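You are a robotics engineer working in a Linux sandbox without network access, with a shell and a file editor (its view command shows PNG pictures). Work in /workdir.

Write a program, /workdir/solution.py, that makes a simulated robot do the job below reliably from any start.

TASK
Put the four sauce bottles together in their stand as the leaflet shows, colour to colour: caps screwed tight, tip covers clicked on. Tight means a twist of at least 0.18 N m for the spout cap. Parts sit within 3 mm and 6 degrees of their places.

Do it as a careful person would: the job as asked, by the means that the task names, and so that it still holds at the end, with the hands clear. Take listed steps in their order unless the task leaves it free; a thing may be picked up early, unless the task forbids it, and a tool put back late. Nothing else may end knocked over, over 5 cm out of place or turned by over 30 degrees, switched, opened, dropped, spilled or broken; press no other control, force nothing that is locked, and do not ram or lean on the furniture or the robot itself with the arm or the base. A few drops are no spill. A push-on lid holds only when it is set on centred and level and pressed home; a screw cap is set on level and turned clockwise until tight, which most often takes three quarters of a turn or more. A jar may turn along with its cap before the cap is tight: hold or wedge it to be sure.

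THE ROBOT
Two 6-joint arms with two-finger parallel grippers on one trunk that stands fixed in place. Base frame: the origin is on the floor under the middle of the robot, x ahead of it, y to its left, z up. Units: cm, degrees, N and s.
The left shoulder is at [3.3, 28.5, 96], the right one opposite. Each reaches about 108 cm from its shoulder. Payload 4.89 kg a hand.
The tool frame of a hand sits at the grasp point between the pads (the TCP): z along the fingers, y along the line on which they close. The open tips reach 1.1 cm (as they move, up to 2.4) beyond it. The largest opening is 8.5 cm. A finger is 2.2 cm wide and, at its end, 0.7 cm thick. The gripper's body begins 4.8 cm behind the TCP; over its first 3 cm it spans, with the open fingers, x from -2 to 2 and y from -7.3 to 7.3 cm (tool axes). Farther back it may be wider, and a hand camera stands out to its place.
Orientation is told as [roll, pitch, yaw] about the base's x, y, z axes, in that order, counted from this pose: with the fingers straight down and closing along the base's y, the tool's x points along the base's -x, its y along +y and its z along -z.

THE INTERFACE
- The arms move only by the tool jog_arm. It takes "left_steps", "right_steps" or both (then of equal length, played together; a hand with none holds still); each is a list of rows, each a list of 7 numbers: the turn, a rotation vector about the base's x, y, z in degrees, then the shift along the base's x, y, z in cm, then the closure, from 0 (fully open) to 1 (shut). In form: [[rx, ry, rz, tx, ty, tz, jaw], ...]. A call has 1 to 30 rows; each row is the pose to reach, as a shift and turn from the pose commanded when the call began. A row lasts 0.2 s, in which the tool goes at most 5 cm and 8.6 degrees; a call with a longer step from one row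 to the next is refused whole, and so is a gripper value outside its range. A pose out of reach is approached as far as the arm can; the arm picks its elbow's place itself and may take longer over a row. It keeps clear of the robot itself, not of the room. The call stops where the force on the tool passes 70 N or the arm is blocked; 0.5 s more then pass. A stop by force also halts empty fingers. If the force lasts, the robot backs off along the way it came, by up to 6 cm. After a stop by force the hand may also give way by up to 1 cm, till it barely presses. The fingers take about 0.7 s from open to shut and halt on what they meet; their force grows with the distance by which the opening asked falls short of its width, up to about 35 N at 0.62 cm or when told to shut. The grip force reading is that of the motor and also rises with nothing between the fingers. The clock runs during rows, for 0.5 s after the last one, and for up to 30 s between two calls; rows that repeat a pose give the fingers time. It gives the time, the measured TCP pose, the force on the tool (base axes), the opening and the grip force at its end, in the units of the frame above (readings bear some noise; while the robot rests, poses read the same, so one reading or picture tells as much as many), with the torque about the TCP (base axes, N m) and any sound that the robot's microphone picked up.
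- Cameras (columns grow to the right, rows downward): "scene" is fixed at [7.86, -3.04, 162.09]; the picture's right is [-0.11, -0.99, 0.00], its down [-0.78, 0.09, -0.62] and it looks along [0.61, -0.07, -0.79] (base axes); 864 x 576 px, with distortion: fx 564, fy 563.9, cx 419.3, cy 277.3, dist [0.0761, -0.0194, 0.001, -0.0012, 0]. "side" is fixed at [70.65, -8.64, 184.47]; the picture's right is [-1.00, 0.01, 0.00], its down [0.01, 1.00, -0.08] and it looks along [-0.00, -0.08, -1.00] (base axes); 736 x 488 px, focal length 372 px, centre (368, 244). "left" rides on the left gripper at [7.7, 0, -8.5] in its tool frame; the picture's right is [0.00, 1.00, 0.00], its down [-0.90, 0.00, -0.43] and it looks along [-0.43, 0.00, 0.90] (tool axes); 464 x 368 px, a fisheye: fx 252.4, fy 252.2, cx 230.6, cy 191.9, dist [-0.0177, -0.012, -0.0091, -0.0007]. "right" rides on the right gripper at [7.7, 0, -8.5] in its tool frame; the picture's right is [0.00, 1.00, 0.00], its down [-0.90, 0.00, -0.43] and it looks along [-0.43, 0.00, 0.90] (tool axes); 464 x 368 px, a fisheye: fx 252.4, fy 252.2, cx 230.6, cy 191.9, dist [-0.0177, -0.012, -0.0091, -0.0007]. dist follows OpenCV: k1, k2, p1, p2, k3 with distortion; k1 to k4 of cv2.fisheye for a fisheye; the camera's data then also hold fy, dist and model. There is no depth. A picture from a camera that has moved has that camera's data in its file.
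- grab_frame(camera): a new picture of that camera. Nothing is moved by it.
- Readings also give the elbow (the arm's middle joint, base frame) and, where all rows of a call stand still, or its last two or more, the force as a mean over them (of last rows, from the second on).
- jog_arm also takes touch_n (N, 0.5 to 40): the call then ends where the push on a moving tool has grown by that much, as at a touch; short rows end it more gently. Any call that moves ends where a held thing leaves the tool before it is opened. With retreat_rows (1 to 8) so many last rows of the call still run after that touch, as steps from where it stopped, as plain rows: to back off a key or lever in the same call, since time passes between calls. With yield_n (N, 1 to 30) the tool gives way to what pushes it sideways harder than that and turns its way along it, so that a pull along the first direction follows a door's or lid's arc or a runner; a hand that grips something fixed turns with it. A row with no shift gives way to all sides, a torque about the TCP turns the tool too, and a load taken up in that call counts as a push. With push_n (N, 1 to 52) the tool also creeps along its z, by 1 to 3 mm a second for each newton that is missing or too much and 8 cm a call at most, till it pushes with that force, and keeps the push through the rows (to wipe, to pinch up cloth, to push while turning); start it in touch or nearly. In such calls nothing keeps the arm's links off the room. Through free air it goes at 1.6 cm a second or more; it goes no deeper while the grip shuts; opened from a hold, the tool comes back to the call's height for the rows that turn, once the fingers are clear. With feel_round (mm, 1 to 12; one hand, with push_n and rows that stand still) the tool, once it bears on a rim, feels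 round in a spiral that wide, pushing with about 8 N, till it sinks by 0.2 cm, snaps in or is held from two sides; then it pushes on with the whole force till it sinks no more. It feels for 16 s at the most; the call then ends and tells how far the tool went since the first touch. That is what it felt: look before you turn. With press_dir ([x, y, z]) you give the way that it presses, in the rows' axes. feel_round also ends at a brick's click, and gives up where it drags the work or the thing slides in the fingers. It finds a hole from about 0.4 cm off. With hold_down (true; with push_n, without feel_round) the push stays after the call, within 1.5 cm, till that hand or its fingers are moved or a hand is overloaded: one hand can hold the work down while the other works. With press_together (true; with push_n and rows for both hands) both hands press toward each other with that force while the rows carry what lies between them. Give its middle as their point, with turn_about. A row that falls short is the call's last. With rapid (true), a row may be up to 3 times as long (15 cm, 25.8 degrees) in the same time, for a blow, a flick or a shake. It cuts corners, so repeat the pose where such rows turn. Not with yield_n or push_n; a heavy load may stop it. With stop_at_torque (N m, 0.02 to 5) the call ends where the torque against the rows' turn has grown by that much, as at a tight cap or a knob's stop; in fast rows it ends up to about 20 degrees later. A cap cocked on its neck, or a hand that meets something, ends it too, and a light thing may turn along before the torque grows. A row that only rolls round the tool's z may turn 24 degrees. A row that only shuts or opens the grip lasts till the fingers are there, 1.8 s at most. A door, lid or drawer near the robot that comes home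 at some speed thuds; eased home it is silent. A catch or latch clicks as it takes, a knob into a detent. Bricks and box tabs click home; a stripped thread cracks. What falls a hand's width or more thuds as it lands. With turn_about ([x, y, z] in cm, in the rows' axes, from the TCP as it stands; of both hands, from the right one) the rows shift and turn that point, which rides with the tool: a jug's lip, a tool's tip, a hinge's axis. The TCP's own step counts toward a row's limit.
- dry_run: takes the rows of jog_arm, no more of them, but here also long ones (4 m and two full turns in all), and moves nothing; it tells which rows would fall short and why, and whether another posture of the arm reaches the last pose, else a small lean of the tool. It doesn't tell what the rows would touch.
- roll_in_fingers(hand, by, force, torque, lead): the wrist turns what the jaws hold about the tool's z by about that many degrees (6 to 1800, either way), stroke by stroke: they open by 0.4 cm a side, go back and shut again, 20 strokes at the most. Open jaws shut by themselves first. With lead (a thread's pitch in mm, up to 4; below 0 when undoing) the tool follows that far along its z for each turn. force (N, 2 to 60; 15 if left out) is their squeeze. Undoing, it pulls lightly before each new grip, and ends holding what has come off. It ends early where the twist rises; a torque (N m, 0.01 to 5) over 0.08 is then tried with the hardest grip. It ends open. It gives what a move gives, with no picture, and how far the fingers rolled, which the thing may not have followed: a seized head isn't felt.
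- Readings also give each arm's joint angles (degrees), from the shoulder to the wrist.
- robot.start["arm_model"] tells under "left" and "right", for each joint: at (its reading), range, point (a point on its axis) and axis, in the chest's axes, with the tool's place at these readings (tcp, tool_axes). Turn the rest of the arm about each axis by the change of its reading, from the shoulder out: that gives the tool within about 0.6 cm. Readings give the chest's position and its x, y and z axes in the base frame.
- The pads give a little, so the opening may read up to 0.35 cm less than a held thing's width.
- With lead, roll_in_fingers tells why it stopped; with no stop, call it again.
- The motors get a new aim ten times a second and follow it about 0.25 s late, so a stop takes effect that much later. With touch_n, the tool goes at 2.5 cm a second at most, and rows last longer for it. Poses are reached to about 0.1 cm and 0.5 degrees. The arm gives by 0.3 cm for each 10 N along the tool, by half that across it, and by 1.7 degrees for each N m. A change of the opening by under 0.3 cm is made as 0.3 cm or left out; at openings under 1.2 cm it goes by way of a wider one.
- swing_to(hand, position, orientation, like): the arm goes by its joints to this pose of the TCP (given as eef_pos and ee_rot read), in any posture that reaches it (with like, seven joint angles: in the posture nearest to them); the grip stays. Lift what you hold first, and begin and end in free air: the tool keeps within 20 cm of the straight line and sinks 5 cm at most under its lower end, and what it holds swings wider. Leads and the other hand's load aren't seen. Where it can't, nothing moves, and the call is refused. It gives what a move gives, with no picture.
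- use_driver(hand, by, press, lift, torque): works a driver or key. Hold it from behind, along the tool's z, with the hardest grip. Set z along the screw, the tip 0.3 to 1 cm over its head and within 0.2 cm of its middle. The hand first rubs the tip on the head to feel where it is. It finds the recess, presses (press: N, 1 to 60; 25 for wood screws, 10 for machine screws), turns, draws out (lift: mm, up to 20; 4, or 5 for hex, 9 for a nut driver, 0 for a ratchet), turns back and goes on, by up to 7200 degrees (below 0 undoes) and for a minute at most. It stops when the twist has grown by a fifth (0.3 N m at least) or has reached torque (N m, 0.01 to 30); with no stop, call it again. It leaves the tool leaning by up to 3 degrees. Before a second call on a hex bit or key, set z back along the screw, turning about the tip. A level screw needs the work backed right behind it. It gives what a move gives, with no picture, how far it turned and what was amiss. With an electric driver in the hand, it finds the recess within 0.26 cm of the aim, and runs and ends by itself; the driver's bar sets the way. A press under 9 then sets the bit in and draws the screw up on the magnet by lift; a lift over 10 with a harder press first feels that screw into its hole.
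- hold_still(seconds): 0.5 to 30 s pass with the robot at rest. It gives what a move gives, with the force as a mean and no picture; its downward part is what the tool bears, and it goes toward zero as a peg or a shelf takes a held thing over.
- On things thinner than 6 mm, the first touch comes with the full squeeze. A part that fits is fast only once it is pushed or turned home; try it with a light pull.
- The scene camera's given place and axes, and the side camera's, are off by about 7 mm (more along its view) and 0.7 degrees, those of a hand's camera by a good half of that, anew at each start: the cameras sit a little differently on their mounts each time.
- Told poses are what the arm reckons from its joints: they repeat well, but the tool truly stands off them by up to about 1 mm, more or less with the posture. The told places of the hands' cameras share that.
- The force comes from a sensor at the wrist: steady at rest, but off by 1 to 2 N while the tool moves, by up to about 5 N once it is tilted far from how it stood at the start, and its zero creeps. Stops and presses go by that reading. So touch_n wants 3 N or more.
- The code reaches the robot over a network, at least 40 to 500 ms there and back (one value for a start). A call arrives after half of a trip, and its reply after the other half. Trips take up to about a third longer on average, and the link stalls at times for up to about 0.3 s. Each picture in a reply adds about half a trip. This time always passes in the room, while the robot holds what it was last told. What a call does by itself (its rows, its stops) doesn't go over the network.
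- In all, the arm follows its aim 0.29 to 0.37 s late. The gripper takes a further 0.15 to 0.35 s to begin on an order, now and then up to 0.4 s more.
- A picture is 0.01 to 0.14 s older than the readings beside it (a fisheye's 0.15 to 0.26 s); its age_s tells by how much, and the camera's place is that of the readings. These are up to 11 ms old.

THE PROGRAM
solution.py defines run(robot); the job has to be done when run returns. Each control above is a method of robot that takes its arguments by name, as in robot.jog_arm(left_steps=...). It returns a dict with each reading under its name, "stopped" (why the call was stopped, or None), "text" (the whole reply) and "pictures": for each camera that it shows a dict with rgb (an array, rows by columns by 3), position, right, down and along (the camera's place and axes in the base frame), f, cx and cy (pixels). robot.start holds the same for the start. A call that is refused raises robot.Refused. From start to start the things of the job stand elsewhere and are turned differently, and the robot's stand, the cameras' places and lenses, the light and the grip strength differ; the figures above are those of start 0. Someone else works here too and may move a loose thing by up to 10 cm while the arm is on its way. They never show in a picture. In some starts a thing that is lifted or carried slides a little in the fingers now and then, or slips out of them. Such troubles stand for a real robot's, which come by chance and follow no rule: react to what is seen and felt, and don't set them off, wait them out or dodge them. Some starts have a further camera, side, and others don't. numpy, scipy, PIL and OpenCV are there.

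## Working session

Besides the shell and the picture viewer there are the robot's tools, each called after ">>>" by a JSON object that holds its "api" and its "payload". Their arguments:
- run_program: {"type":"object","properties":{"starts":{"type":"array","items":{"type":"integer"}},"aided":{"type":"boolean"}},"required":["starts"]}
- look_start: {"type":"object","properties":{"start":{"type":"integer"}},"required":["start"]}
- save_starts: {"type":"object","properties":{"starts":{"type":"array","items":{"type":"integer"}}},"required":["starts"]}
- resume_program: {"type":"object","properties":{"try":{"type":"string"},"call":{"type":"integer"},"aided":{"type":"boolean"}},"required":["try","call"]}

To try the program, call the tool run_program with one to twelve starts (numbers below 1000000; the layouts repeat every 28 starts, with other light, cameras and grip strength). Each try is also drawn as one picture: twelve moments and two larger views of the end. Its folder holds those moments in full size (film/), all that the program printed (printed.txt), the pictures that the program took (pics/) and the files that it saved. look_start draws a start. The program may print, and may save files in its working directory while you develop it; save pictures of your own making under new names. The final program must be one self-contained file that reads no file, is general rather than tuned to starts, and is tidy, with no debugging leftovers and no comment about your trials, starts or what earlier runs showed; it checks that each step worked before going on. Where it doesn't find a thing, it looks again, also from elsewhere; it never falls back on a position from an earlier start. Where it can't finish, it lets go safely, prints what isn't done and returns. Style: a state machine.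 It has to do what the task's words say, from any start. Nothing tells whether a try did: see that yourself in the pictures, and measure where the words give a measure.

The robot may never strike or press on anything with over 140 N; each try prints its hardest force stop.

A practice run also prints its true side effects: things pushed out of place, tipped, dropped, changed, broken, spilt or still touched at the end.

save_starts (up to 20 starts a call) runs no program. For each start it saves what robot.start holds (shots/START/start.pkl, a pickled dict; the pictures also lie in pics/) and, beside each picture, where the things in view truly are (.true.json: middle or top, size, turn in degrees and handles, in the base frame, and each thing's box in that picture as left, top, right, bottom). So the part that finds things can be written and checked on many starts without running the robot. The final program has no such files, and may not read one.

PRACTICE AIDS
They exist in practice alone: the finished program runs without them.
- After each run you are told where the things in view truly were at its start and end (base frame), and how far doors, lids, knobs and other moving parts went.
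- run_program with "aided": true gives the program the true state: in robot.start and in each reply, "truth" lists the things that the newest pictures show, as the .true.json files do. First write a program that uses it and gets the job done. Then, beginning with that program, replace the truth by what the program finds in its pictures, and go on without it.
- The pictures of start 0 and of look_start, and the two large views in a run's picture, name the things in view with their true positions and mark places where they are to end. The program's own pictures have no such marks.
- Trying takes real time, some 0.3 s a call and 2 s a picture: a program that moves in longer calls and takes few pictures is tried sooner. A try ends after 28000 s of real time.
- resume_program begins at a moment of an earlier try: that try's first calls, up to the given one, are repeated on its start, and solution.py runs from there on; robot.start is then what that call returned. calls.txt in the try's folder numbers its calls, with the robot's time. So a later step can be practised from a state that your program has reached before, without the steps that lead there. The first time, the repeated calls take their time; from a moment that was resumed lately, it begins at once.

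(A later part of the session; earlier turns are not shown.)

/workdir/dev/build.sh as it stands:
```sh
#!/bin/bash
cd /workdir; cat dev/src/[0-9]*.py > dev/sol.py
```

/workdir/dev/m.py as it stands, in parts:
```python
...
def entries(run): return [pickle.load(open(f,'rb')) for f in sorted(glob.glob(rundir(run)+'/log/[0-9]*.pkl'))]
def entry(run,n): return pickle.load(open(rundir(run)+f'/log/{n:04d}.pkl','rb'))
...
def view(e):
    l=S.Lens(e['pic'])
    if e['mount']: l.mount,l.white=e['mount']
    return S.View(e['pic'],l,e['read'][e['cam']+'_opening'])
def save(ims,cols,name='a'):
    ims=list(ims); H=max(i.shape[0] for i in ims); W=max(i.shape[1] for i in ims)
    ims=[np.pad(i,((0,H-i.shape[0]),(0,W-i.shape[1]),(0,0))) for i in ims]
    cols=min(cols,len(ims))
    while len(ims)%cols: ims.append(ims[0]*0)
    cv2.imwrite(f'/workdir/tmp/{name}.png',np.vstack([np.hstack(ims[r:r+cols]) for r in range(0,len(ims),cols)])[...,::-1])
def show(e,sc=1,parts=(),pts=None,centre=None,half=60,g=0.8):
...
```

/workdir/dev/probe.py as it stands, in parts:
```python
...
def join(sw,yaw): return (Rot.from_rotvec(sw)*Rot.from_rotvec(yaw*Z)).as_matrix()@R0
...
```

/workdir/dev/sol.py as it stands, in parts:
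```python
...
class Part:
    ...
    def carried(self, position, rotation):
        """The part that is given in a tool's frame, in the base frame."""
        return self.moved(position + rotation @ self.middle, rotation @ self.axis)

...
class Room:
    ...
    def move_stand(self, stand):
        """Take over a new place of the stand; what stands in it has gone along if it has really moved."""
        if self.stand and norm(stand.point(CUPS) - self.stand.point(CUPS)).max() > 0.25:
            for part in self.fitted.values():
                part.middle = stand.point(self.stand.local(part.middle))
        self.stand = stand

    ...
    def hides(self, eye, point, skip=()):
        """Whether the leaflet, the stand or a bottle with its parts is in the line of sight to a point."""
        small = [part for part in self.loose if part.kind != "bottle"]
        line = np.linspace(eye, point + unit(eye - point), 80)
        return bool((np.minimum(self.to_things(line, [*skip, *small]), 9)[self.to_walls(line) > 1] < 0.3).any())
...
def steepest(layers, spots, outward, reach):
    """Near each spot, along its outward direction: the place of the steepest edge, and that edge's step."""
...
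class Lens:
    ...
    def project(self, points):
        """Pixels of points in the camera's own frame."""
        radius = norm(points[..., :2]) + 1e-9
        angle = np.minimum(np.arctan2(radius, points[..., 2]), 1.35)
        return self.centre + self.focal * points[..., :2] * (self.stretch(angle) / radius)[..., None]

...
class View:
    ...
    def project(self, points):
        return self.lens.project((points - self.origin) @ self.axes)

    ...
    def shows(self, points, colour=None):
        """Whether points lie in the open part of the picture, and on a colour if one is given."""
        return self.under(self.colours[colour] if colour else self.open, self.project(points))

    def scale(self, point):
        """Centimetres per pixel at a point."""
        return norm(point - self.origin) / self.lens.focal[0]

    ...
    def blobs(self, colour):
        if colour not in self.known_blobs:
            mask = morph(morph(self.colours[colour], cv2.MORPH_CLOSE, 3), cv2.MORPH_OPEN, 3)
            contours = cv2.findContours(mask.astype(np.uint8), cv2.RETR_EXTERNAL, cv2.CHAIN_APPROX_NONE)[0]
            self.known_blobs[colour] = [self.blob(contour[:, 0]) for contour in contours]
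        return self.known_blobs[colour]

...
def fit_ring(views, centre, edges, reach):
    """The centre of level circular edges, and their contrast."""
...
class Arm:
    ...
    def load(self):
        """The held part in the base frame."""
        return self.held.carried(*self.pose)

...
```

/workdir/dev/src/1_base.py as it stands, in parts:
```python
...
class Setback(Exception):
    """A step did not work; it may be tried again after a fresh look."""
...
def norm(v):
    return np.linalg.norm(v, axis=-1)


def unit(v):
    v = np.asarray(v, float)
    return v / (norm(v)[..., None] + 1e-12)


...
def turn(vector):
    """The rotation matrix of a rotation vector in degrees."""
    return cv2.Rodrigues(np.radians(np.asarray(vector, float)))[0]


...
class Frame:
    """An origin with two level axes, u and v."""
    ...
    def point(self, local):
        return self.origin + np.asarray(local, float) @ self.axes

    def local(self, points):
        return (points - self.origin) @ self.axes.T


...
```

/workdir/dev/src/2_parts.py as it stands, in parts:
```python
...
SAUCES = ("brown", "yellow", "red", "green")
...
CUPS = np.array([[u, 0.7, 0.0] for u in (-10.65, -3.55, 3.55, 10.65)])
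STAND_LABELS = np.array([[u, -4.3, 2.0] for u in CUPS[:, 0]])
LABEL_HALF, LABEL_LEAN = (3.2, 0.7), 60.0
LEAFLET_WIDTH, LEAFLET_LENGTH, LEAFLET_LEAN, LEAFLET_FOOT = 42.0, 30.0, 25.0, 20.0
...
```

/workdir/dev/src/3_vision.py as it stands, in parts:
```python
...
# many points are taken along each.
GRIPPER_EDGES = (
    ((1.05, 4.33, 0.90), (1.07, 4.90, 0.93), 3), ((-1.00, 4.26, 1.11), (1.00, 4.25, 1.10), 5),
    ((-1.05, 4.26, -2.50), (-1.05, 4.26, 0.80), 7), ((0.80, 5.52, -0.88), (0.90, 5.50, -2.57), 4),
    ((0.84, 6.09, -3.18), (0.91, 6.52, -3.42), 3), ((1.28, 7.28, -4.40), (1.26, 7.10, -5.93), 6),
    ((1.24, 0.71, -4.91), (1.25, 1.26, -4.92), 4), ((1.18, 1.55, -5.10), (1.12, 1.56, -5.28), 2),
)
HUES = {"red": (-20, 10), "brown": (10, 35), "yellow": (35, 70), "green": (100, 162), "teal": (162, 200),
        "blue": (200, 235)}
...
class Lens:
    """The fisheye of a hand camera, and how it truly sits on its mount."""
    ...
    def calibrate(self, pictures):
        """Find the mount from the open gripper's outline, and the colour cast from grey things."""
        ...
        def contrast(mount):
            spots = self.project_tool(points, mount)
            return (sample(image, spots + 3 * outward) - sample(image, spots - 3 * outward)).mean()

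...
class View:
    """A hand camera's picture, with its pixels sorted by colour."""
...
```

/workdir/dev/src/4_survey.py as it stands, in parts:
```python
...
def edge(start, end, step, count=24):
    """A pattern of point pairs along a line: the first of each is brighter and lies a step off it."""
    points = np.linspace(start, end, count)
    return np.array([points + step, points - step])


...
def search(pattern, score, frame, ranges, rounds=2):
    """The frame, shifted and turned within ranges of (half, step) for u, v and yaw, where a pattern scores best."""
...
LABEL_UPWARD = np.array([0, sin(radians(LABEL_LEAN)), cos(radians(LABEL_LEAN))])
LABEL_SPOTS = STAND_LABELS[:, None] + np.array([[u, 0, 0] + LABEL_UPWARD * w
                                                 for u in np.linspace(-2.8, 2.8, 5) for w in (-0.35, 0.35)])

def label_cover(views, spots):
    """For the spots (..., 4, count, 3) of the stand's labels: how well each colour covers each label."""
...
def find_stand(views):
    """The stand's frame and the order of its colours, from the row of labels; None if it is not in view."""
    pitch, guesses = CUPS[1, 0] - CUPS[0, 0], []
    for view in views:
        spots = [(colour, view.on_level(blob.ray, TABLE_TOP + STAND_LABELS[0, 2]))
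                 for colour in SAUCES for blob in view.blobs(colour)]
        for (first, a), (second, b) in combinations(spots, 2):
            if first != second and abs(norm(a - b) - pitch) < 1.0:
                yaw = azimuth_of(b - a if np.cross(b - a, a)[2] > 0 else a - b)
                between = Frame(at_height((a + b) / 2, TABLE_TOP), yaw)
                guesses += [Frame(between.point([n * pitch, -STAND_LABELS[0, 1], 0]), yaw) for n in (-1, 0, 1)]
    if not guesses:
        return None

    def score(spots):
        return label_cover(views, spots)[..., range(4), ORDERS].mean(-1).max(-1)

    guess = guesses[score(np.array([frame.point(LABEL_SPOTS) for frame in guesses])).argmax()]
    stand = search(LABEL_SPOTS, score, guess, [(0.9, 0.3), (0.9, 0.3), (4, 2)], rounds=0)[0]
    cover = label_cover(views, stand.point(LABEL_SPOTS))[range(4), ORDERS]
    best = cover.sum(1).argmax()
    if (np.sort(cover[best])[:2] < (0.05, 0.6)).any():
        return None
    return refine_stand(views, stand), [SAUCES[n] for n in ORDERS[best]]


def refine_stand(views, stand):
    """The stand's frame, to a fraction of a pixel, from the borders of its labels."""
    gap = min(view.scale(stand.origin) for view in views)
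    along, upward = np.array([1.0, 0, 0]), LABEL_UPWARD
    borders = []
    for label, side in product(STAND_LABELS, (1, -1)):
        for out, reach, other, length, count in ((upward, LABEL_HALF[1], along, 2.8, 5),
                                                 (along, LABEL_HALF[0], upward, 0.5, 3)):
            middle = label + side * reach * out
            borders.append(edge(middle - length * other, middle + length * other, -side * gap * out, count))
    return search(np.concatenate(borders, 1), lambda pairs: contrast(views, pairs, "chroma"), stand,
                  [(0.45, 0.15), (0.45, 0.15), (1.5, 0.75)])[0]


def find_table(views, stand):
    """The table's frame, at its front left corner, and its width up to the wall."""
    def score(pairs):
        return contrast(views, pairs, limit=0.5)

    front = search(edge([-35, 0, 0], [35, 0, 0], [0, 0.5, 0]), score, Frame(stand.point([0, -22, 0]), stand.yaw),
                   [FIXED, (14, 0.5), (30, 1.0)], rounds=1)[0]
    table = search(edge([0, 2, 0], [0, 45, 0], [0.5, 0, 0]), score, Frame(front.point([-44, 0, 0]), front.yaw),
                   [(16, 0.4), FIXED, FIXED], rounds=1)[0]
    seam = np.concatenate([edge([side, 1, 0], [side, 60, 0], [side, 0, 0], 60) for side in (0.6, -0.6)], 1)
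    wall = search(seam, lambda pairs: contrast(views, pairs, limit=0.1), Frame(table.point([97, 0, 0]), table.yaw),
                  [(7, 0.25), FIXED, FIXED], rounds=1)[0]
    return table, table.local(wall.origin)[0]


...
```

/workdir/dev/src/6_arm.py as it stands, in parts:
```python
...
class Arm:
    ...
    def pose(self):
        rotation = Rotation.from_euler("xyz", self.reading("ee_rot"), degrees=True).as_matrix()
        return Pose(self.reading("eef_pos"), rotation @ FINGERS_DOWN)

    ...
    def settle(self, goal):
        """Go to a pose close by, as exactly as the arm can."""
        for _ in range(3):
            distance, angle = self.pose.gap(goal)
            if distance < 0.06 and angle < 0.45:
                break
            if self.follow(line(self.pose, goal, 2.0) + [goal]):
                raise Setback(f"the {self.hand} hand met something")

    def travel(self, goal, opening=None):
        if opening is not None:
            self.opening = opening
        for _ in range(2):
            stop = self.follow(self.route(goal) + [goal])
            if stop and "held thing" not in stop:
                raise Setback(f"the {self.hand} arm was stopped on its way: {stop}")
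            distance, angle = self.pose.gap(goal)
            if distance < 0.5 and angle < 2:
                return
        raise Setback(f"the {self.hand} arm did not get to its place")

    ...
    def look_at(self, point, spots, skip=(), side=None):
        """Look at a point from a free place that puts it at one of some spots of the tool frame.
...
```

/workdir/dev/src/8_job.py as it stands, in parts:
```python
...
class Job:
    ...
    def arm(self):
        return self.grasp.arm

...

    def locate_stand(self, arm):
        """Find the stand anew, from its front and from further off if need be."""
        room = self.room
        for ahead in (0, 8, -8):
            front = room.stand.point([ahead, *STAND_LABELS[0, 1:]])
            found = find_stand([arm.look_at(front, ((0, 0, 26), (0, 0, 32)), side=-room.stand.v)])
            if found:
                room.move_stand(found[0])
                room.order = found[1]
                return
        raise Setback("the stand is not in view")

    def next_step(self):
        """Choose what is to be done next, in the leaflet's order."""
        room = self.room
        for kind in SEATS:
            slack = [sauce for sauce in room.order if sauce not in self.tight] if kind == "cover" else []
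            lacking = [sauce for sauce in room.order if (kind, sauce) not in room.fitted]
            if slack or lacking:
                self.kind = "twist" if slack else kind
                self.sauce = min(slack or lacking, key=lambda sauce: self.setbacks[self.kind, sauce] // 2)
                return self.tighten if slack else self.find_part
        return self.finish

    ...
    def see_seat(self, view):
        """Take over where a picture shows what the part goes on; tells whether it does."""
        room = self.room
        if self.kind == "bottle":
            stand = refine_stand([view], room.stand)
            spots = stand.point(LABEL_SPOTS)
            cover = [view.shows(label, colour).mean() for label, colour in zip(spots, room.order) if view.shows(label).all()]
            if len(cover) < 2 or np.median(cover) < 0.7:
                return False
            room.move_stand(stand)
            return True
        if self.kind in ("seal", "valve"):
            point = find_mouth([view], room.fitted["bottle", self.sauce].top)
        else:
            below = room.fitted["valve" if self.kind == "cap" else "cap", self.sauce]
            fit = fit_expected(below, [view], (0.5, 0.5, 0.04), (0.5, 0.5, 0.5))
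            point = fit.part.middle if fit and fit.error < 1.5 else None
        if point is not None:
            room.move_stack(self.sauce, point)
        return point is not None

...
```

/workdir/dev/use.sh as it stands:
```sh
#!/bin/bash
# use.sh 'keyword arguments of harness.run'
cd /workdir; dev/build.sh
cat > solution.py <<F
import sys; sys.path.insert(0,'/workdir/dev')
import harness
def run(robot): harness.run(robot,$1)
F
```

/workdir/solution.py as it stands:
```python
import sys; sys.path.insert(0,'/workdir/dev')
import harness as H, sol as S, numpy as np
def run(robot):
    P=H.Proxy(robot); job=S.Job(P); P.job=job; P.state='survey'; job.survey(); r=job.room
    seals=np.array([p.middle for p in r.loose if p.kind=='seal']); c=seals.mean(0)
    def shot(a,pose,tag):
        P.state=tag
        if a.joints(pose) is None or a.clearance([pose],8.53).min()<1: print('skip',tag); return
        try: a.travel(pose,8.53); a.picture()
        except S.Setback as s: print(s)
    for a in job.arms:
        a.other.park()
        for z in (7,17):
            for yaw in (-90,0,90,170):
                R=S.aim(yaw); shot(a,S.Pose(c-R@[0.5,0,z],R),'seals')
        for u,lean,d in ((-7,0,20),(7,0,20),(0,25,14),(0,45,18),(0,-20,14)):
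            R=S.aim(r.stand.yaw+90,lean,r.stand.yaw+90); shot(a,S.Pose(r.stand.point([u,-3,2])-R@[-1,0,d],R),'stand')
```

```bash
cd /workdir; cat > tmp/c3.py <<'E'
import sys; sys.path.insert(0,'/workdir/dev')
from m import *
from scipy.optimize import least_squares
t=np.radians(np.arange(0,360,10)); W=np.c_[np.cos(t),np.sin(t),0*t]
res=[]
for s in (0,29,31,33,35,36):
    E=entries(f'028_start{s}')
    C=np.array([x['centre'] for x in E[7]['truth'] if x['name']=='neck seal']); C[:,2]=73.65
    if len(C)<4: print('few',s); 
    for h in S.HANDS:
        Es=[e for e in E if e['cam']==h and e['state']=='seals']; obs=[]
        for e in Es:
            v=view(e)
            for k,c in enumerate(C):
                if not v.shows(c+W*2.6).all() or e['room'].hides(v.origin,c,[p for p in e['room'].loose if p.kind=='seal']): continue
                c2,sc=S.fit_ring([v],c,S.SEAL_EDGES,0.5)
                if sc<0.25: continue
                px=v.project(c2+W*2.05); out=S.unit(v.project(c2+W*2.15)-px); w=0.25/v.scale(c)
                a,sa=S.steepest([v.light],px+out*w,out,2.5); b,sb=S.steepest([v.light],px-out*w,-out,2.5)
                ok=(sa>0.2)&(sb>0.2)
                obs.append((e,v.lens,k,(a+b)[ok]/2,W[ok],out[ok]))
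        m0=Es[0]['mount'][0]
        told=[(np.array(e['pic']['position']),S.Rotation.from_matrix(np.array([e['pic'][k] for k in('right','down','along')]).T).as_matrix()) for e,*_ in obs]
        def f(x,m=None):
            m=x[:6] if m is None else m; r=[]
            for (e,l,k,px,w,out),(p,R) in zip(obs,told):
                c=C[k]+np.r_[x[9+2*k:11+2*k],0]+x[6:9]
                q=l.project((c+w*2.05-p-R@m[:3])@(R@S.turn(m[3:]))); r.append(((q-px)*out).sum(1))
            return np.r_[np.concatenate(r),x[9:]/0.03*3,x[6:9]/0.1*3]
        x=least_squares(f,np.r_[m0,np.zeros(11)],loss='soft_l1',f_scale=0.4).x
        x0=least_squares(lambda x:f(x,m0),np.r_[m0,np.zeros(11)],loss='soft_l1',f_scale=0.4).x
        d=x[:6]-m0; res.append(d)
        print(s,h,len(obs),'outline',m0,'diff',d,'off',x[6:9],'mad %.2f %.2f'%(np.abs(f(x)).mean(),np.abs(f(x0,m0)).mean()))
print(np.mean(res,0),np.std(res,0))
E
python tmp/c3.py
```

```text
0 right 30 outline [-0.11  0.43  0.19  0.24  0.13 -0.21] diff [-0.08  0.12 -0.   -0.21  0.06 -0.07] off [0.06 0.02 0.  ] mad 0.29 0.86
0 left 30 outline [ 0.42 -0.3   0.29  0.06 -0.59  0.35] diff [-0.24 -0.02 -0.   -0.44  0.89 -0.38] off [ 0.02  0.   -0.  ] mad 0.30 0.92
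29 right 30 outline [-0.09 -0.31 -0.62  0.09  0.02 -0.24] diff [-0.08  0.13 -0.04 -0.24  0.01 -0.11] off [-0.03 -0.01 -0.  ] mad 0.31 0.85
29 left 23 outline [ 0.28 -0.12  0.08  0.09 -0.13 -0.27] diff [-0.05  0.01 -0.06 -0.2   0.19 -0.21] off [0.06 0.03 0.  ] mad 0.30 0.41
31 right 30 outline [ 0.3  -0.29 -0.2  -0.05  0.01 -0.01] diff [-0.1   0.09 -0.01 -0.31  0.11 -0.11] off [-0.01  0.04  0.  ] mad 0.31 0.80
31 left 30 outline [-0.33  0.12 -0.85  0.3   0.    0.22] diff [-0.03  0.04 -0.3  -0.17  0.08 -0.07] off [ 0.04  0.04 -0.  ] mad 0.31 0.33
33 right 30 outline [ 0.24 -0.17  0.86  0.34 -0.28  0.29] diff [-0.13  0.13  0.01 -0.27  0.21 -0.18] off [ 0.02  0.02 -0.  ] mad 0.32 0.94
33 left 30 outline [ 0.02  0.13  0.69  0.15 -0.29  0.15] diff [-0.05  0.06  0.01 -0.27  0.22 -0.29] off [ 0.05  0.05 -0.  ] mad 0.28 0.66
35 right 30 outline [ 0.23  0.3   0.69 -0.24 -0.19  0.12] diff [-0.14  0.13  0.03 -0.16  0.29 -0.03] off [-0.02  0.   -0.  ] mad 0.28 0.77
35 left 30 outline [-0.09 -0.2  -0.76 -0.28 -0.26 -0.01] diff [ 0.02  0.08 -0.06 -0.07 -0.06  0.17] off [-0.04 -0.01 -0.  ] mad 0.32 0.42
36 right 30 outline [ 0.07 -0.19 -0.32 -0.19 -0.24 -0.18] diff [-0.1   0.14  0.01 -0.09  0.05  0.06] off [-0.01  0.    0.  ] mad 0.30 0.78
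36 left 30 outline [-0.23  0.32  0.88 -0.07  0.12 -0.  ] diff [-0.06 -0.01  0.07 -0.41  0.32 -0.08] off [-0.01  0.01 -0.  ] mad 0.26 0.79
[-0.09  0.08 -0.03 -0.24  0.2  -0.11] [0.06 0.06 0.09 0.11 0.23 0.14]
```

```bash
cd /workdir; cat >> tmp/c3.py <<'E'
res=np.array(res); pickle.dump(res,open('/workdir/tmp/gauge.pkl','wb'))
for name,D in (('raw',res),('corrected',res-np.median(res,0))):
    for P in ([0,2,12],[0,0,17],[0,-8,26],[8,-5,20]):
        err=np.array([d[:3]+S.turn(d[3:])@P-P for d in D]); u=S.unit(P); err-=np.outer(err@u,u)
        print(name,P,'rms %.3f max %.3f'%(np.sqrt((err**2).sum(1).mean()),S.norm(err).max()))
print(np.median(res,0))
E
python tmp/c3.py | tail -9
```

```text
raw [0, 2, 12] rms 0.147 max 0.202
raw [0, 0, 17] rms 0.161 max 0.223
raw [0, -8, 26] rms 0.197 max 0.265
raw [8, -5, 20] rms 0.154 max 0.204
corrected [0, 2, 12] rms 0.058 max 0.091
corrected [0, 0, 17] rms 0.064 max 0.095
corrected [0, -8, 26] rms 0.091 max 0.165
corrected [8, -5, 20] rms 0.086 max 0.184
[-0.08  0.09 -0.   -0.22  0.15 -0.1 ]
```

```bash
cd /workdir; cat > tmp/c4.py <<'E'
import sys; sys.path.insert(0,'/workdir/dev')
from m import *
from scipy.optimize import least_squares
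for a,b,n in S.GRIPPER_EDGES:
    f=lambda P:tuple(float(x) for x in (S.CAMERA_PLACE+S.CAMERA_AXES@(S.turn([-0.22,0,0])@((np.array(P)-S.CAMERA_PLACE)@S.CAMERA_AXES)+[0,0.1,0])).round(2))
    print((f(a),f(b),n))
G=pickle.load(open('/workdir/tmp/gauge.pkl','rb')); obs=[]; T=[]; ims=[]
for i,s in enumerate((0,29,31,33,35,36)):
    E=entries(f'028_start{s}'); t=[x for e in E for x in e['truth'] if x['name']=='bottle stand'][0]; T.append([*t['centre'][:2],t['yaw']])
    for j,h in enumerate(S.HANDS):
        for e in [e for e in E if e['cam']==h and e['state']=='stand']:
            e['mount']=(e['mount'][0]+G[2*i+j],e['mount'][1]); v=view(e); r=e['room']
            F=S.Frame([*T[-1][:2],72],T[-1][2])
            for k,c in enumerate(r.order):
                L=F.point(S.STAND_LABELS[k])
                if not v.shows(F.point(S.LABEL_SPOTS[k])).all() or any(r.hides(v.origin,L+F.u*d+S.UP*2.5) for d in(-4,0,4)): continue
                bl=[b for b in v.blobs(c) if S.norm(b.ray-S.unit(L-v.origin))*S.norm(L-v.origin)<0.8 and b.wholeness>0.95]
                if bl: obs.append((i,k,v.origin,max(bl,key=lambda b:b.solid_angle).border,v.scale(L)))
            if s==31 and j==0: ims.append(show(e,1.3))
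T=np.array(T); print(len(obs))
def f(x):
    v0,z0,hl,hh,lean,pitch=x[:6]; r=[]
    for i,k,o,rays,sc in obs:
        p=T[i]+x[6+3*i:9+3*i]; F=S.Frame([*p[:2],72],p[2]); up=F.v*np.sin(np.radians(lean))+S.UP*np.cos(np.radians(lean)); n=np.cross(F.u,up)
        L=F.point([(k-1.5)*pitch,v0,z0]); P=o+rays*(((L-o)@n)/(rays@n))[:,None]-L
        fs=abs(S.unit(L-o)@n)
        r.append(np.maximum(np.abs(P@F.u)-hl,(np.abs(P@up)-hh)*fs)/sc)
    return np.r_[np.concatenate(r),(x[6:].reshape(-1,3)/[0.03,0.03,0.3]).ravel()*8]
x=least_squares(f,np.r_[-4.3,2,3.2,0.7,45,7.1,np.zeros(18)],loss='cauchy',f_scale=0.4).x
print(x[:6],x[6:].reshape(-1,3),np.median(np.abs(f(x))))
save(ims,3)
E
python tmp/c4.py
```

```text
((0.92, 4.33, 0.83), (0.94, 4.9, 0.86), 3)
((-1.13, 4.26, 1.03), (0.87, 4.25, 1.03), 5)
((-1.16, 4.26, -2.58), (-1.18, 4.26, 0.72), 7)
((0.68, 5.52, -0.95), (0.79, 5.5, -2.64), 4)
((0.73, 6.09, -3.25), (0.8, 6.52, -3.49), 3)
((1.17, 7.28, -4.47), (1.16, 7.1, -6.0), 6)
((1.14, 0.71, -4.98), (1.15, 1.26, -4.99), 4)
((1.08, 1.55, -5.17), (1.02, 1.56, -5.35), 2)
160
[-4.16  2.2   3.28  0.99 17.64  7.06] [[ 0.03  0.    0.12]
 [ 0.04  0.02  0.79]
 [-0.03  0.07  0.05]
 [ 0.03  0.09  0.04]
 [-0.01  0.   -0.05]
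 [-0.    0.04  0.49]] 0.3579013438341373
```

View /workdir/tmp/a.png

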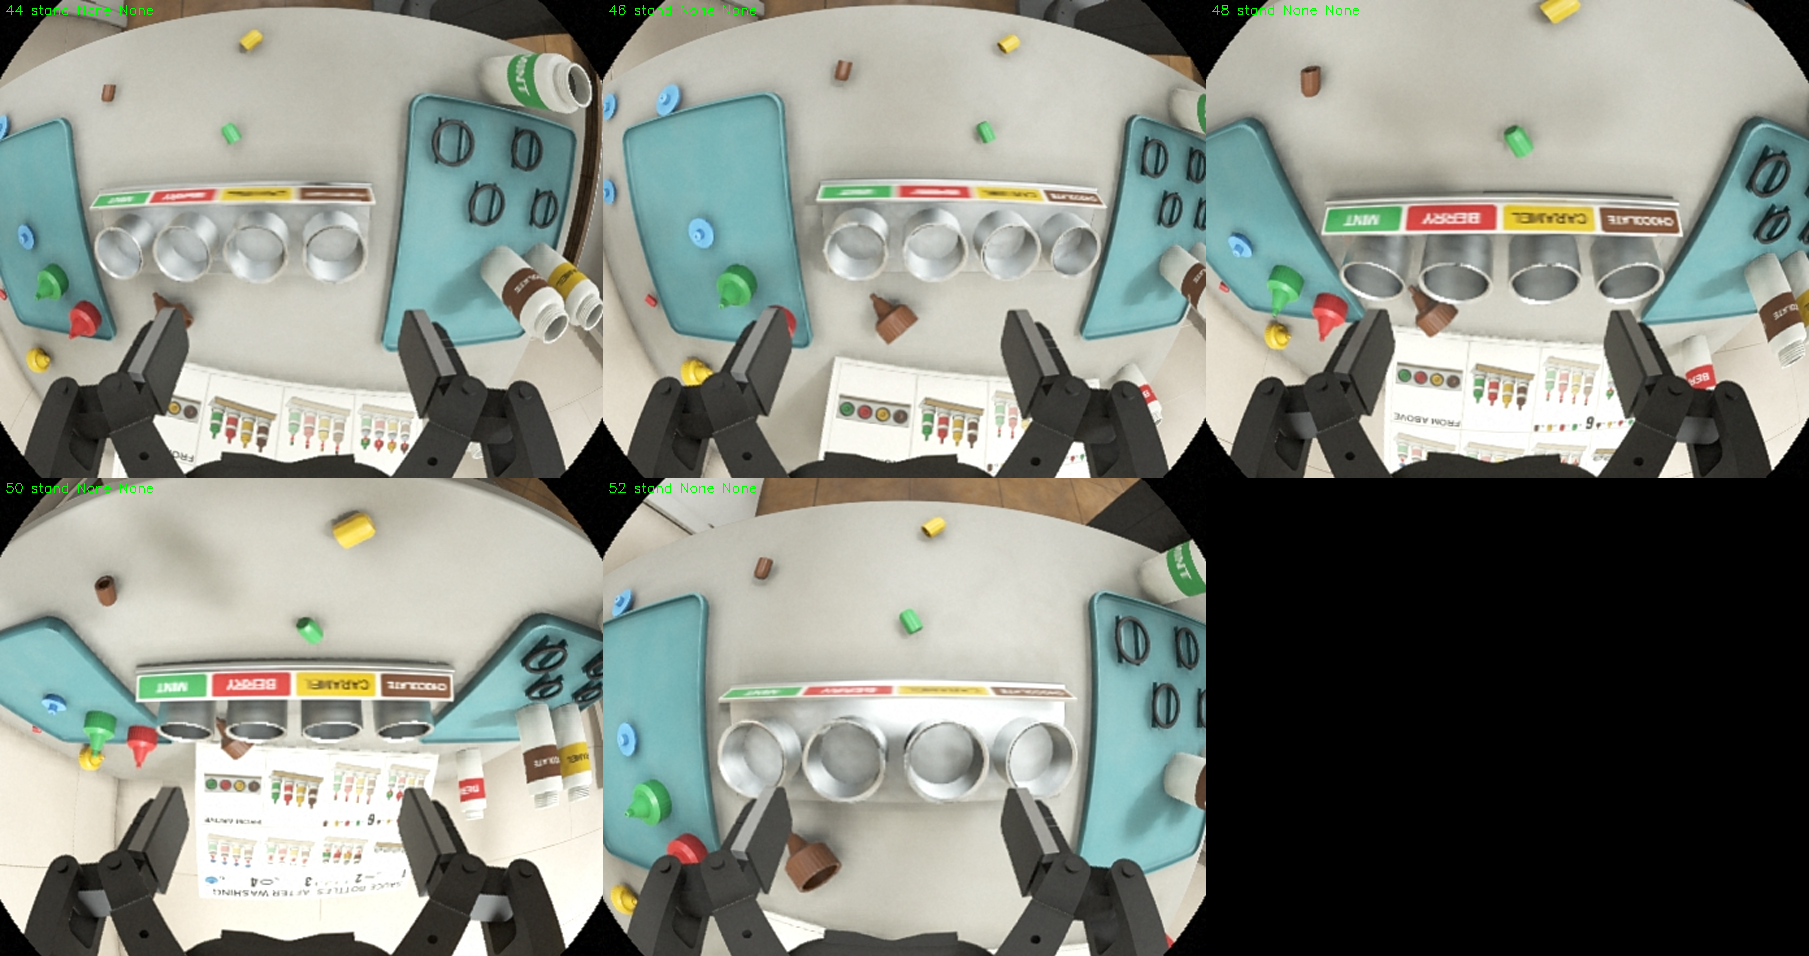

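```bash
cd /workdir; python - <<'E'
p='dev/src/3_vision.py'; s=open(p).read()
i=s.index("GRIPPER_EDGES = ("); j=s.index("HUES =")
s=s[:i]+'''GRIPPER_EDGES = (
    ((0.92, 4.33, 0.83), (0.94, 4.90, 0.86), 3), ((-1.13, 4.26, 1.03), (0.87, 4.25, 1.03), 5),
    ((-1.16, 4.26, -2.58), (-1.18, 4.26, 0.72), 7), ((0.68, 5.52, -0.95), (0.79, 5.50, -2.64), 4),
    ((0.73, 6.09, -3.25), (0.80, 6.52, -3.49), 3), ((1.17, 7.28, -4.47), (1.16, 7.10, -6.00), 6),
    ((1.14, 0.71, -4.98), (1.15, 1.26, -4.99), 4), ((1.08, 1.55, -5.17), (1.02, 1.56, -5.35), 2),
)
'''+s[j:]
open(p,'w').write(s)
p='dev/src/2_parts.py'; s=open(p).read()
s=s.replace("STAND_LABELS = np.array([[u, -4.3, 2.0] for u in CUPS[:, 0]])","STAND_LABELS = np.array([[u, -4.16, 2.2] for u in (-10.59, -3.53, 3.53, 10.59)])")
s=s.replace("LABEL_HALF, LABEL_LEAN = (3.2, 0.7), 60.0","LABEL_HALF, LABEL_LEAN = (3.28, 1.0), 18.0")
open(p,'w').write(s)
p='dev/src/4_survey.py'; s=open(p).read()
s=s.replace("for u in np.linspace(-2.8, 2.8, 5) for w in (-0.35, 0.35)])","for u in np.linspace(-2.8, 2.8, 5) for w in (-0.6, 0.6)])")
s=s.replace("pitch, guesses = CUPS[1, 0] - CUPS[0, 0], []","pitch, guesses = STAND_LABELS[1, 0] - STAND_LABELS[0, 0], []")
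s=s.replace("return refine_stand(views, stand), [SAUCES","return refine_stand(views, stand)[0], [SAUCES")
i=s.index("def refine_stand"); j=s.index("def find_table")
s=s[:i]+'''def refine_stand(views, stand):
    """The stand's frame, to a fraction of a pixel, from the borders of its labels, and their contrast."""
    gap = 1.3 * min(view.scale(stand.origin) for view in views)
    borders = []
    for label, side in product(STAND_LABELS, (1, -1)):
        long_side = label + side * LABEL_HALF[1] * LABEL_UPWARD + [[-2.8, 0, 0], [2.8, 0, 0]]
        short_side = label + [side * LABEL_HALF[0], 0, 0] + np.outer((-0.5, 0.5), LABEL_UPWARD)
        borders += [edge(*long_side, -side * gap * unit([0, 1, 0.4]), 5), edge(*short_side, [-side * gap, 0, 0], 3)]
    return search(np.concatenate(borders, 1), lambda pairs: contrast(views, pairs, "chroma"), stand,
                  [(0.6, 0.15), (0.6, 0.15), (1.5, 0.75)])


'''+s[j:]
open(p,'w').write(s)
E
dev/build.sh
cat > tmp/c5.py <<'E'
import sys; sys.path.insert(0,'/workdir/dev')
from m import *
adj=np.array([[.03,0,.12],[.04,.02,.6],[-.03,.05,.05],[.03,.06,.04],[0,0,0],[0,.04,.49]])
for i,s in enumerate((0,29,31,33,35,36)):
    E=entries(f'028_start{s}'); t=[x for e in E for x in e['truth'] if x['name']=='bottle stand'][0]; T=np.array([*t['centre'][:2],t['yaw']])+adj[i]
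    F=S.Frame([*T[:2],72],T[2]); sv=[]
    for h in S.HANDS:
        Es=[e for e in E if e['cam']==h and e['state']=='survey']; l=S.Lens(Es[0]['pic']); l.calibrate([e['pic'] for e in Es]); sv+=[S.View(e['pic'],l,8.53) for e in Es]
        o=[]
        for e in [e for e in E if e['cam']==h and e['state']=='stand']:
            v=S.View(e['pic'],l,8.53); st,sc=S.refine_stand([v],S.Frame(F.origin+[0.2,-0.2,0],F.yaw+0.5))
            bad=max(S.refine_stand([v],S.Frame(F.point(d),F.yaw))[1] for d in([2,0,0],[0,2,0],[7,0,0]))
            f=S.find_stand([v])
            o.append('%.2f %.2f %.1f s%.2f b%.2f %s'%(*F.local(st.origin)[:2],st.yaw-F.yaw,sc,bad,'-' if f is None else '%.2f'%S.norm(f[0].origin-F.origin)))
        print(s,h[0],' | '.join(o))
    f=S.find_stand(sv); print('   survey',None if f is None else (F.local(f[0].origin),f[0].yaw-F.yaw,f[1]))
E
python tmp/c5.py
```

```text
0 r -0.07 0.01 -0.1 s0.53 b0.51 0.06 | 0.03 -0.00 -0.1 s0.56 b0.52 0.03 | -0.03 -0.04 0.1 s0.49 b0.50 - | -0.03 0.01 -0.2 s0.34 b0.33 -
0 l 0.23 -0.05 -0.6 s0.40 b0.39 0.24 | 0.25 0.07 -0.5 s0.41 b0.39 0.28 | 0.13 -0.02 -0.7 s0.39 b0.40 - | 0.15 0.03 -0.6 s0.35 b0.34 0.15
   survey (array([ 0.04, -0.01,  0.  ]), np.float64(0.03016135585824742), ['brown', 'yellow', 'red', 'green'])
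29 r -0.20 -0.16 -0.2 s0.53 b0.51 0.24 | -0.03 -0.11 -0.2 s0.51 b0.46 0.11 | -0.08 -0.19 -0.3 s0.66 b0.60 0.21 | -0.07 -0.19 -0.6 s0.62 b0.56 0.21
29 l 0.08 0.21 -0.4 s0.43 b0.41 0.23 | 0.11 0.18 -0.3 s0.43 b0.39 0.22 | 0.06 0.19 -0.3 s0.55 b0.50 0.21 | 0.06 0.21 -0.2 s0.48 b0.45 0.22 | 0.03 0.18 -0.5 s0.35 b0.33 -
   survey (array([-0.02, -0.03,  0.  ]), np.float64(-0.5792233665146895), ['brown', 'yellow', 'red', 'green'])
31 r -0.08 -0.04 0.0 s0.60 b0.54 0.10 | -0.07 -0.02 0.0 s0.61 b0.54 0.06 | -0.08 -0.09 -0.2 s0.81 b0.72 0.11 | -0.05 -0.17 -0.7 s0.80 b0.72 0.18 | -0.08 0.01 0.0 s0.49 b0.45 -
31 l -0.09 0.21 -0.2 s0.54 b0.50 0.23 | 0.08 0.20 0.1 s0.51 b0.46 0.22 | 0.01 0.16 0.0 s0.73 b0.68 0.17 | 0.06 0.35 -0.3 s0.55 b0.51 0.35 | 0.03 0.21 -0.2 s0.39 b0.37 -
   survey (array([-0.1 ,  0.02,  0.  ]), np.float64(0.1286534088356035), ['brown', 'yellow', 'red', 'green'])
33 r -0.07 -0.02 -0.2 s0.54 b0.50 0.07 | -0.00 -0.02 -0.2 s0.57 b0.52 0.03 | -0.08 -0.07 -0.2 s0.31 b0.24 - | -0.12 -0.09 -0.1 s0.40 b0.32 - | -0.03 -0.00 -0.2 s0.37 b0.35 -
33 l 0.02 -0.00 -0.3 s0.49 b0.45 0.02 | 0.02 -0.05 -0.4 s0.28 b0.22 - | 0.02 -0.04 -0.5 s0.29 b0.25 - | 0.03 0.05 -0.2 s0.34 b0.33 -
   survey (array([ 0.01, -0.02,  0.  ]), np.float64(-0.16600653981264912), ['brown', 'yellow', 'red', 'green'])
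35 r -0.05 -0.00 -0.2 s0.56 b0.53 0.04 | 0.03 0.08 -0.2 s0.57 b0.51 0.08 | -0.03 -0.04 -0.2 s0.70 b0.66 0.05 | -0.03 0.01 -0.2 s0.37 b0.35 -
35 l -0.03 0.13 0.0 s0.38 b0.36 0.14 | 0.07 0.05 0.1 s0.34 b0.31 0.08 | 0.02 0.06 0.2 s0.47 b0.48 0.07 | -0.03 0.11 -0.1 s0.32 b0.31 -
   survey (array([0.14, 0.07, 0.  ]), np.float64(-0.24983693782620975), ['brown', 'yellow', 'red', 'green'])
36 r -0.05 0.02 0.0 s0.46 b0.44 0.06 | -0.04 0.06 -0.1 s0.46 b0.42 0.07 | -0.07 -0.03 0.0 s0.65 b0.59 0.08 | -0.05 0.02 0.0 s0.60 b0.54 0.06 | -0.05 0.02 -0.1 s0.34 b0.33 -
36 l 0.07 -0.01 -0.2 s0.58 b0.53 0.06 | 0.10 0.03 -0.2 s0.47 b0.41 0.11 | 0.05 0.01 -0.2 s0.72 b0.66 0.04 | 0.05 0.03 0.0 s0.65 b0.57 0.04 | 0.08 0.03 -0.2 s0.33 b0.31 -
   survey (array([0.04, 0.  , 0.  ]), np.float64(-0.0696020339373149), ['brown', 'yellow', 'red', 'green'])
```

```bash
cd /workdir; python - <<'E'
p='dev/src/4_survey.py'; s=open(p).read()
s=s.replace("return refine_stand(views, stand)[0], [SAUCES","return refine_stand(views, stand), [SAUCES")
s=s.replace("from the borders of its labels, and their contrast.","from the borders of its labels.")
s=s.replace("[(0.6, 0.15), (0.6, 0.15), (1.5, 0.75)])\n","[(3.0, 0.15), (0.6, 0.15), (1.5, 0.75)])[0]\n")
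s=s.replace("< (0.05, 0.6)).any()","< (0.05, 0.45)).any()")
open(p,'w').write(s)
p='dev/src/8_job.py'; s=open(p).read()
i=s.index("    def locate_stand"); j=s.index("    def next_step")
s=s[:i]+'''    def locate_stand(self, arm):
        """Find the stand anew, from several places in front of it."""
        room, views = self.room, []
        for along in (0, 9, -9):
            views.append(arm.look_at(room.stand.point([along, 0, 7]), ((0, 0, 22), (0, 0, 28)), room.parts, -room.stand.v))
            found = find_stand(views)
            if found:
                room.move_stand(found[0])
                return
        raise Setback("the stand is not in view")

'''+s[j:]
s=s.replace('''            spots = stand.point(LABEL_SPOTS)
            cover = [view.shows(label, colour).mean() for label, colour in zip(spots, room.order) if view.shows(label).all()]
            if len(cover) < 2 or np.median(cover) < 0.7:
                return False
''','''            cover = label_cover([view], stand.point(LABEL_SPOTS))[range(4), [SAUCES.index(name) for name in room.order]]
            if np.sort(cover)[2] < 0.45:
                return False
''')
open(p,'w').write(s)
p='dev/src/6_arm.py'; s=open(p).read()
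s=s.replace('''        for _ in range(3):
            distance, angle = self.pose.gap(goal)
            if distance < 0.06 and angle < 0.45:''','''        for _ in range(2):
            distance, angle = self.pose.gap(goal)
            if distance < 0.08 and angle < 0.6:''')
open(p,'w').write(s)
E
dev/use.sh "limit=4"
```

```text
(no output)
```

>>> {"api": "run_program", "payload": {"starts": [0], "aided": true}}

```text
start 0: the program ran to its end; ended at 740 s after 396 calls; force stops 0; side effects: sauce chocolate cap is still touched; picture: runs/029_start0/film.png
truly, at the start (base frame, cm): bottle stand middle [66.0, -7.0, 74.4], turned -45.0 degrees; chocolate bottle middle [46.9, 17.7, 79.1], turned -45.0 degrees; neck seal middle [38.0, 16.0, 73.6], turned -45.0 degrees; drip valve middle [62.1, -25.6, 73.0], turned 165.0 degrees; caramel bottle middle [64.9, 8.7, 78.5], turned 49.0 degrees; neck seal middle [44.4, 9.6, 73.6], turned -45.0 degrees; drip valve middle [86.5, -27.5, 73.6], turned -45.0 degrees; berry bottle middle [53.5, -15.3, 78.5], turned 121.0 degrees; neck seal middle [36.6, 8.2, 73.6], turned -45.0 degrees; drip valve middle [76.3, -43.0, 73.0], turned -115.0 degrees; mint bottle middle [51.2, -5.9, 78.5], turned -128.0 degrees; neck seal middle [43.7, 1.8, 73.6], turned -45.0 degrees; drip valve middle [94.5, -45.8, 73.0], turned -3.0 degrees; spout cap middle [100.8, -42.3, 73.7], turned -49.0 degrees; tip cover middle [70.1, -36.2, 72.7], turned 132.0 degrees; spout cap middle [96.0, -26.4, 75.3], turned -45.0 degrees
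truly, at the end (base frame, cm): bottle stand middle [66.0, -7.0, 74.4], turned -45.0 degrees; chocolate bottle middle [59.0, 1.1, 79.5], turned -44.0 degrees; neck seal middle [59.0, 1.1, 84.4], turned -134.0 degrees; drip valve middle [64.1, -3.9, 86.3], turned -149.0 degrees; caramel bottle middle [64.0, -3.9, 79.5], turned 60.0 degrees; neck seal middle [69.2, -8.9, 84.4], turned -133.0 degrees; drip valve middle [59.0, 1.1, 86.3], turned 0.0 degrees; berry bottle middle [69.1, -8.9, 79.5], turned 150.0 degrees; neck seal middle [64.1, -3.8, 84.4], turned -137.0 degrees; drip valve middle [69.1, -8.9, 86.3], turned -55.0 degrees; mint bottle middle [74.1, -14.0, 79.5], turned -118.0 degrees; neck seal middle [74.1, -14.0, 84.4], turned 45.0 degrees; drip valve middle [74.0, -14.0, 86.3], turned 57.0 degrees; spout cap middle [60.8, 2.9, 97.5], turned 112.0 degrees; tip cover middle [70.1, -36.2, 72.7], turned 132.0 degrees; spout cap middle [96.0, -26.4, 75.3], turned -45.0 degrees
[20] brown bottle t=35.9
    20 [46.9  17.81 79.1 ] tilt 0 az 0 right fit 0 lean 0
[37] yellow bottle t=77.4
    37 [64.86  8.78 78.5 ] tilt 0 az 0 right fit 0 lean 0
[58] red bottle t=109.3
    58 [ 53.58 -15.21  78.5 ] tilt 0 az 0 right fit 0 lean 0
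[79] green bottle t=144.0
    79 [51.18 -5.81 78.5 ] tilt 0 az 0 right fit 0 lean 0
[101] brown seal t=177.4
    101 [38.02 15.99 73.65] tilt 0 az 0 right fit 0 lean 0
[123] yellow seal t=217.9
    123 [36.59  8.24 73.65] tilt 0 az 0 right fit 0 lean 0
[143] red seal t=255.7
    143 [44.41  9.65 73.65] tilt 0 az 0 right fit 0 lean 0
[164] green seal t=294.3
    164 [43.74  1.89 73.65] tilt 0 az 0 right fit 0 lean 0
[184] brown valve t=332.1
    184 [ 86.52 -27.48  73.6 ] tilt 1 az 160 right fit 0 lean 0
[200] yellow valve t=359.7
    200 [ 62.16 -25.57  73.  ] tilt 1 az 168 right fit 0 lean 0
[218] red valve t=389.2
    218 [ 76.34 -43.    72.99] tilt 1 az -142 right fit 0 lean 0
[234] green valve t=417.9
    234 [ 94.46 -45.87  72.99] tilt 1 az -177 right raise 0 lean 15
    249 [ 79.63 -29.09  73.61] tilt 1 az 179 right fit 0 lean 0
[268] brown cap t=477.5
    268 [100.82 -42.36  73.69] tilt 121 az -49 right move 0 lean 23
    283 [ 79.57 -29.48  74.67] tilt 104 az -158 right raise 0 lean 53
    288 search
    292 [ 79.75 -29.46  74.31] tilt 120 az -156 right raise 0 lean 53
    296 search
    300 [ 79.76 -29.47  74.32] tilt 119 az -156 right raise 0 lean 53
    304 search
    308 [ 79.77 -29.44  74.31] tilt 119 az -156 right raise 0 lean 53
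    312 search
    316 [ 79.75 -29.45  74.32] tilt 119 az -156 right raise 0 lean 53
    329 [ 79.64 -28.68  75.45] tilt 3 az 178 right fit 0 lean 0
    333 search
    337 [ 79.64 -28.66  75.44] tilt 2 az -180 right fit 0 lean 0
Setback in bring (brown cap): the brown cap is not seen between the fingers
    352 [ 79.4  -29.13  75.45] tilt 2 az -179 right fit 0 lean 0
Setback in bring (brown cap): the brown cap is not seen between the fingers
    369 [ 79.41 -29.13  75.44] tilt 2 az 180 right fit 0 lean 0
Setback in bring (brown cap): the brown cap is not seen between the fingers
    386 [ 79.47 -29.15  75.43] tilt 2 az 179 right fit 0 lean 0
Setback in bring (brown cap): the brown cap is not seen between the fingers
stopped by harness
calls 396 t 739.9 cpu 33 setbacks 4
```

```bash
cd /workdir; ls runs/029*/log | tr '\n' ' ' | tail -c 700; cat > dev/z.py <<'E'
"z.py run n... : zoom on the job's part, with the colour mask beside it"
from m import *
run=sys.argv[1]; ims=[]
for n in map(int,sys.argv[2:]):
    e=entry(run,n); v=view(e); p=e['held'].carried(*pose(e)) if e['held'] else e['room'].fitted.get((e['kind'],e['sauce']),e['part'])
    half=int(np.clip(1.5*p.shape.size/v.scale(p.middle)+10,30,110)); sc=300/half/2
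    ims.append(show(e,sc,[p],centre=p.middle,half=half))
    if p.colour in v.colours:
        e2=dict(e,pic=dict(e['pic'],rgb=(v.colours[p.colour][...,None]*160+v.open[...,None]*60*np.ones(3)).astype('u1'))); ims.append(show(e2,sc,centre=p.middle,half=half))
save(ims,6)
E
cd dev; python z.py 029 270 272 285 287 331 333 345
```

```text
pkl 0152.pkl 0164.pkl 0166.pkl 0168.pkl 0173.pkl 0184.pkl 0186.pkl 0188.pkl 0193.pkl 0200.pkl 0202.pkl 0204.pkl 0209.pkl 0218.pkl 0220.pkl 0222.pkl 0227.pkl 0234.pkl 0236.pkl 0239.pkl 0251.pkl 0253.pkl 0260.pkl 0268.pkl 0270.pkl 0273.pkl 0286.pkl 0288.pkl 0290.pkl 0292.pkl 0294.pkl 0296.pkl 0298.pkl 0300.pkl 0302.pkl 0304.pkl 0306.pkl 0308.pkl 0310.pkl 0312.pkl 0314.pkl 0316.pkl 0318.pkl 0320.pkl 0331.pkl 0333.pkl 0335.pkl 0337.pkl 0339.pkl 0341.pkl 0346.pkl 0354.pkl 0356.pkl 0363.pkl 0371.pkl 0373.pkl 0380.pkl 0388.pkl 0390.pkl 0395.pkl job0020.pkl job0037.pkl job0058.pkl job0079.pkl job0101.pkl job0123.pkl job0143.pkl job0164.pkl job0184.pkl job0200.pkl job0218.pkl job0234.pkl job0268.pkl Traceback (most recent call last):
  File "/workdir/dev/z.py", line 5, in <module>
    e=entry(run,n); v=view(e); p=e['held'].carried(*pose(e)) if e['held'] else e['room'].fitted.get((e['kind'],e['sauce']),e['part'])
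  File "/workdir/dev/m.py", line 6, in entry
    def entry(run,n): return pickle.load(open(rundir(run)+f'/log/{n:04d}.pkl','rb'))
                                         ~~~~^^^^^^^^^^^^^^^^^^^^^^^^^^^^^^^^^^^^^^
FileNotFoundError: [Errno 2] No such file or directory: '/workdir/runs/029_start0/log/0272.pkl'
```

```bash
cd /workdir/dev; python z.py 029 270 273 286 288 296 331 333 341 346
```

```text
(no output)
```

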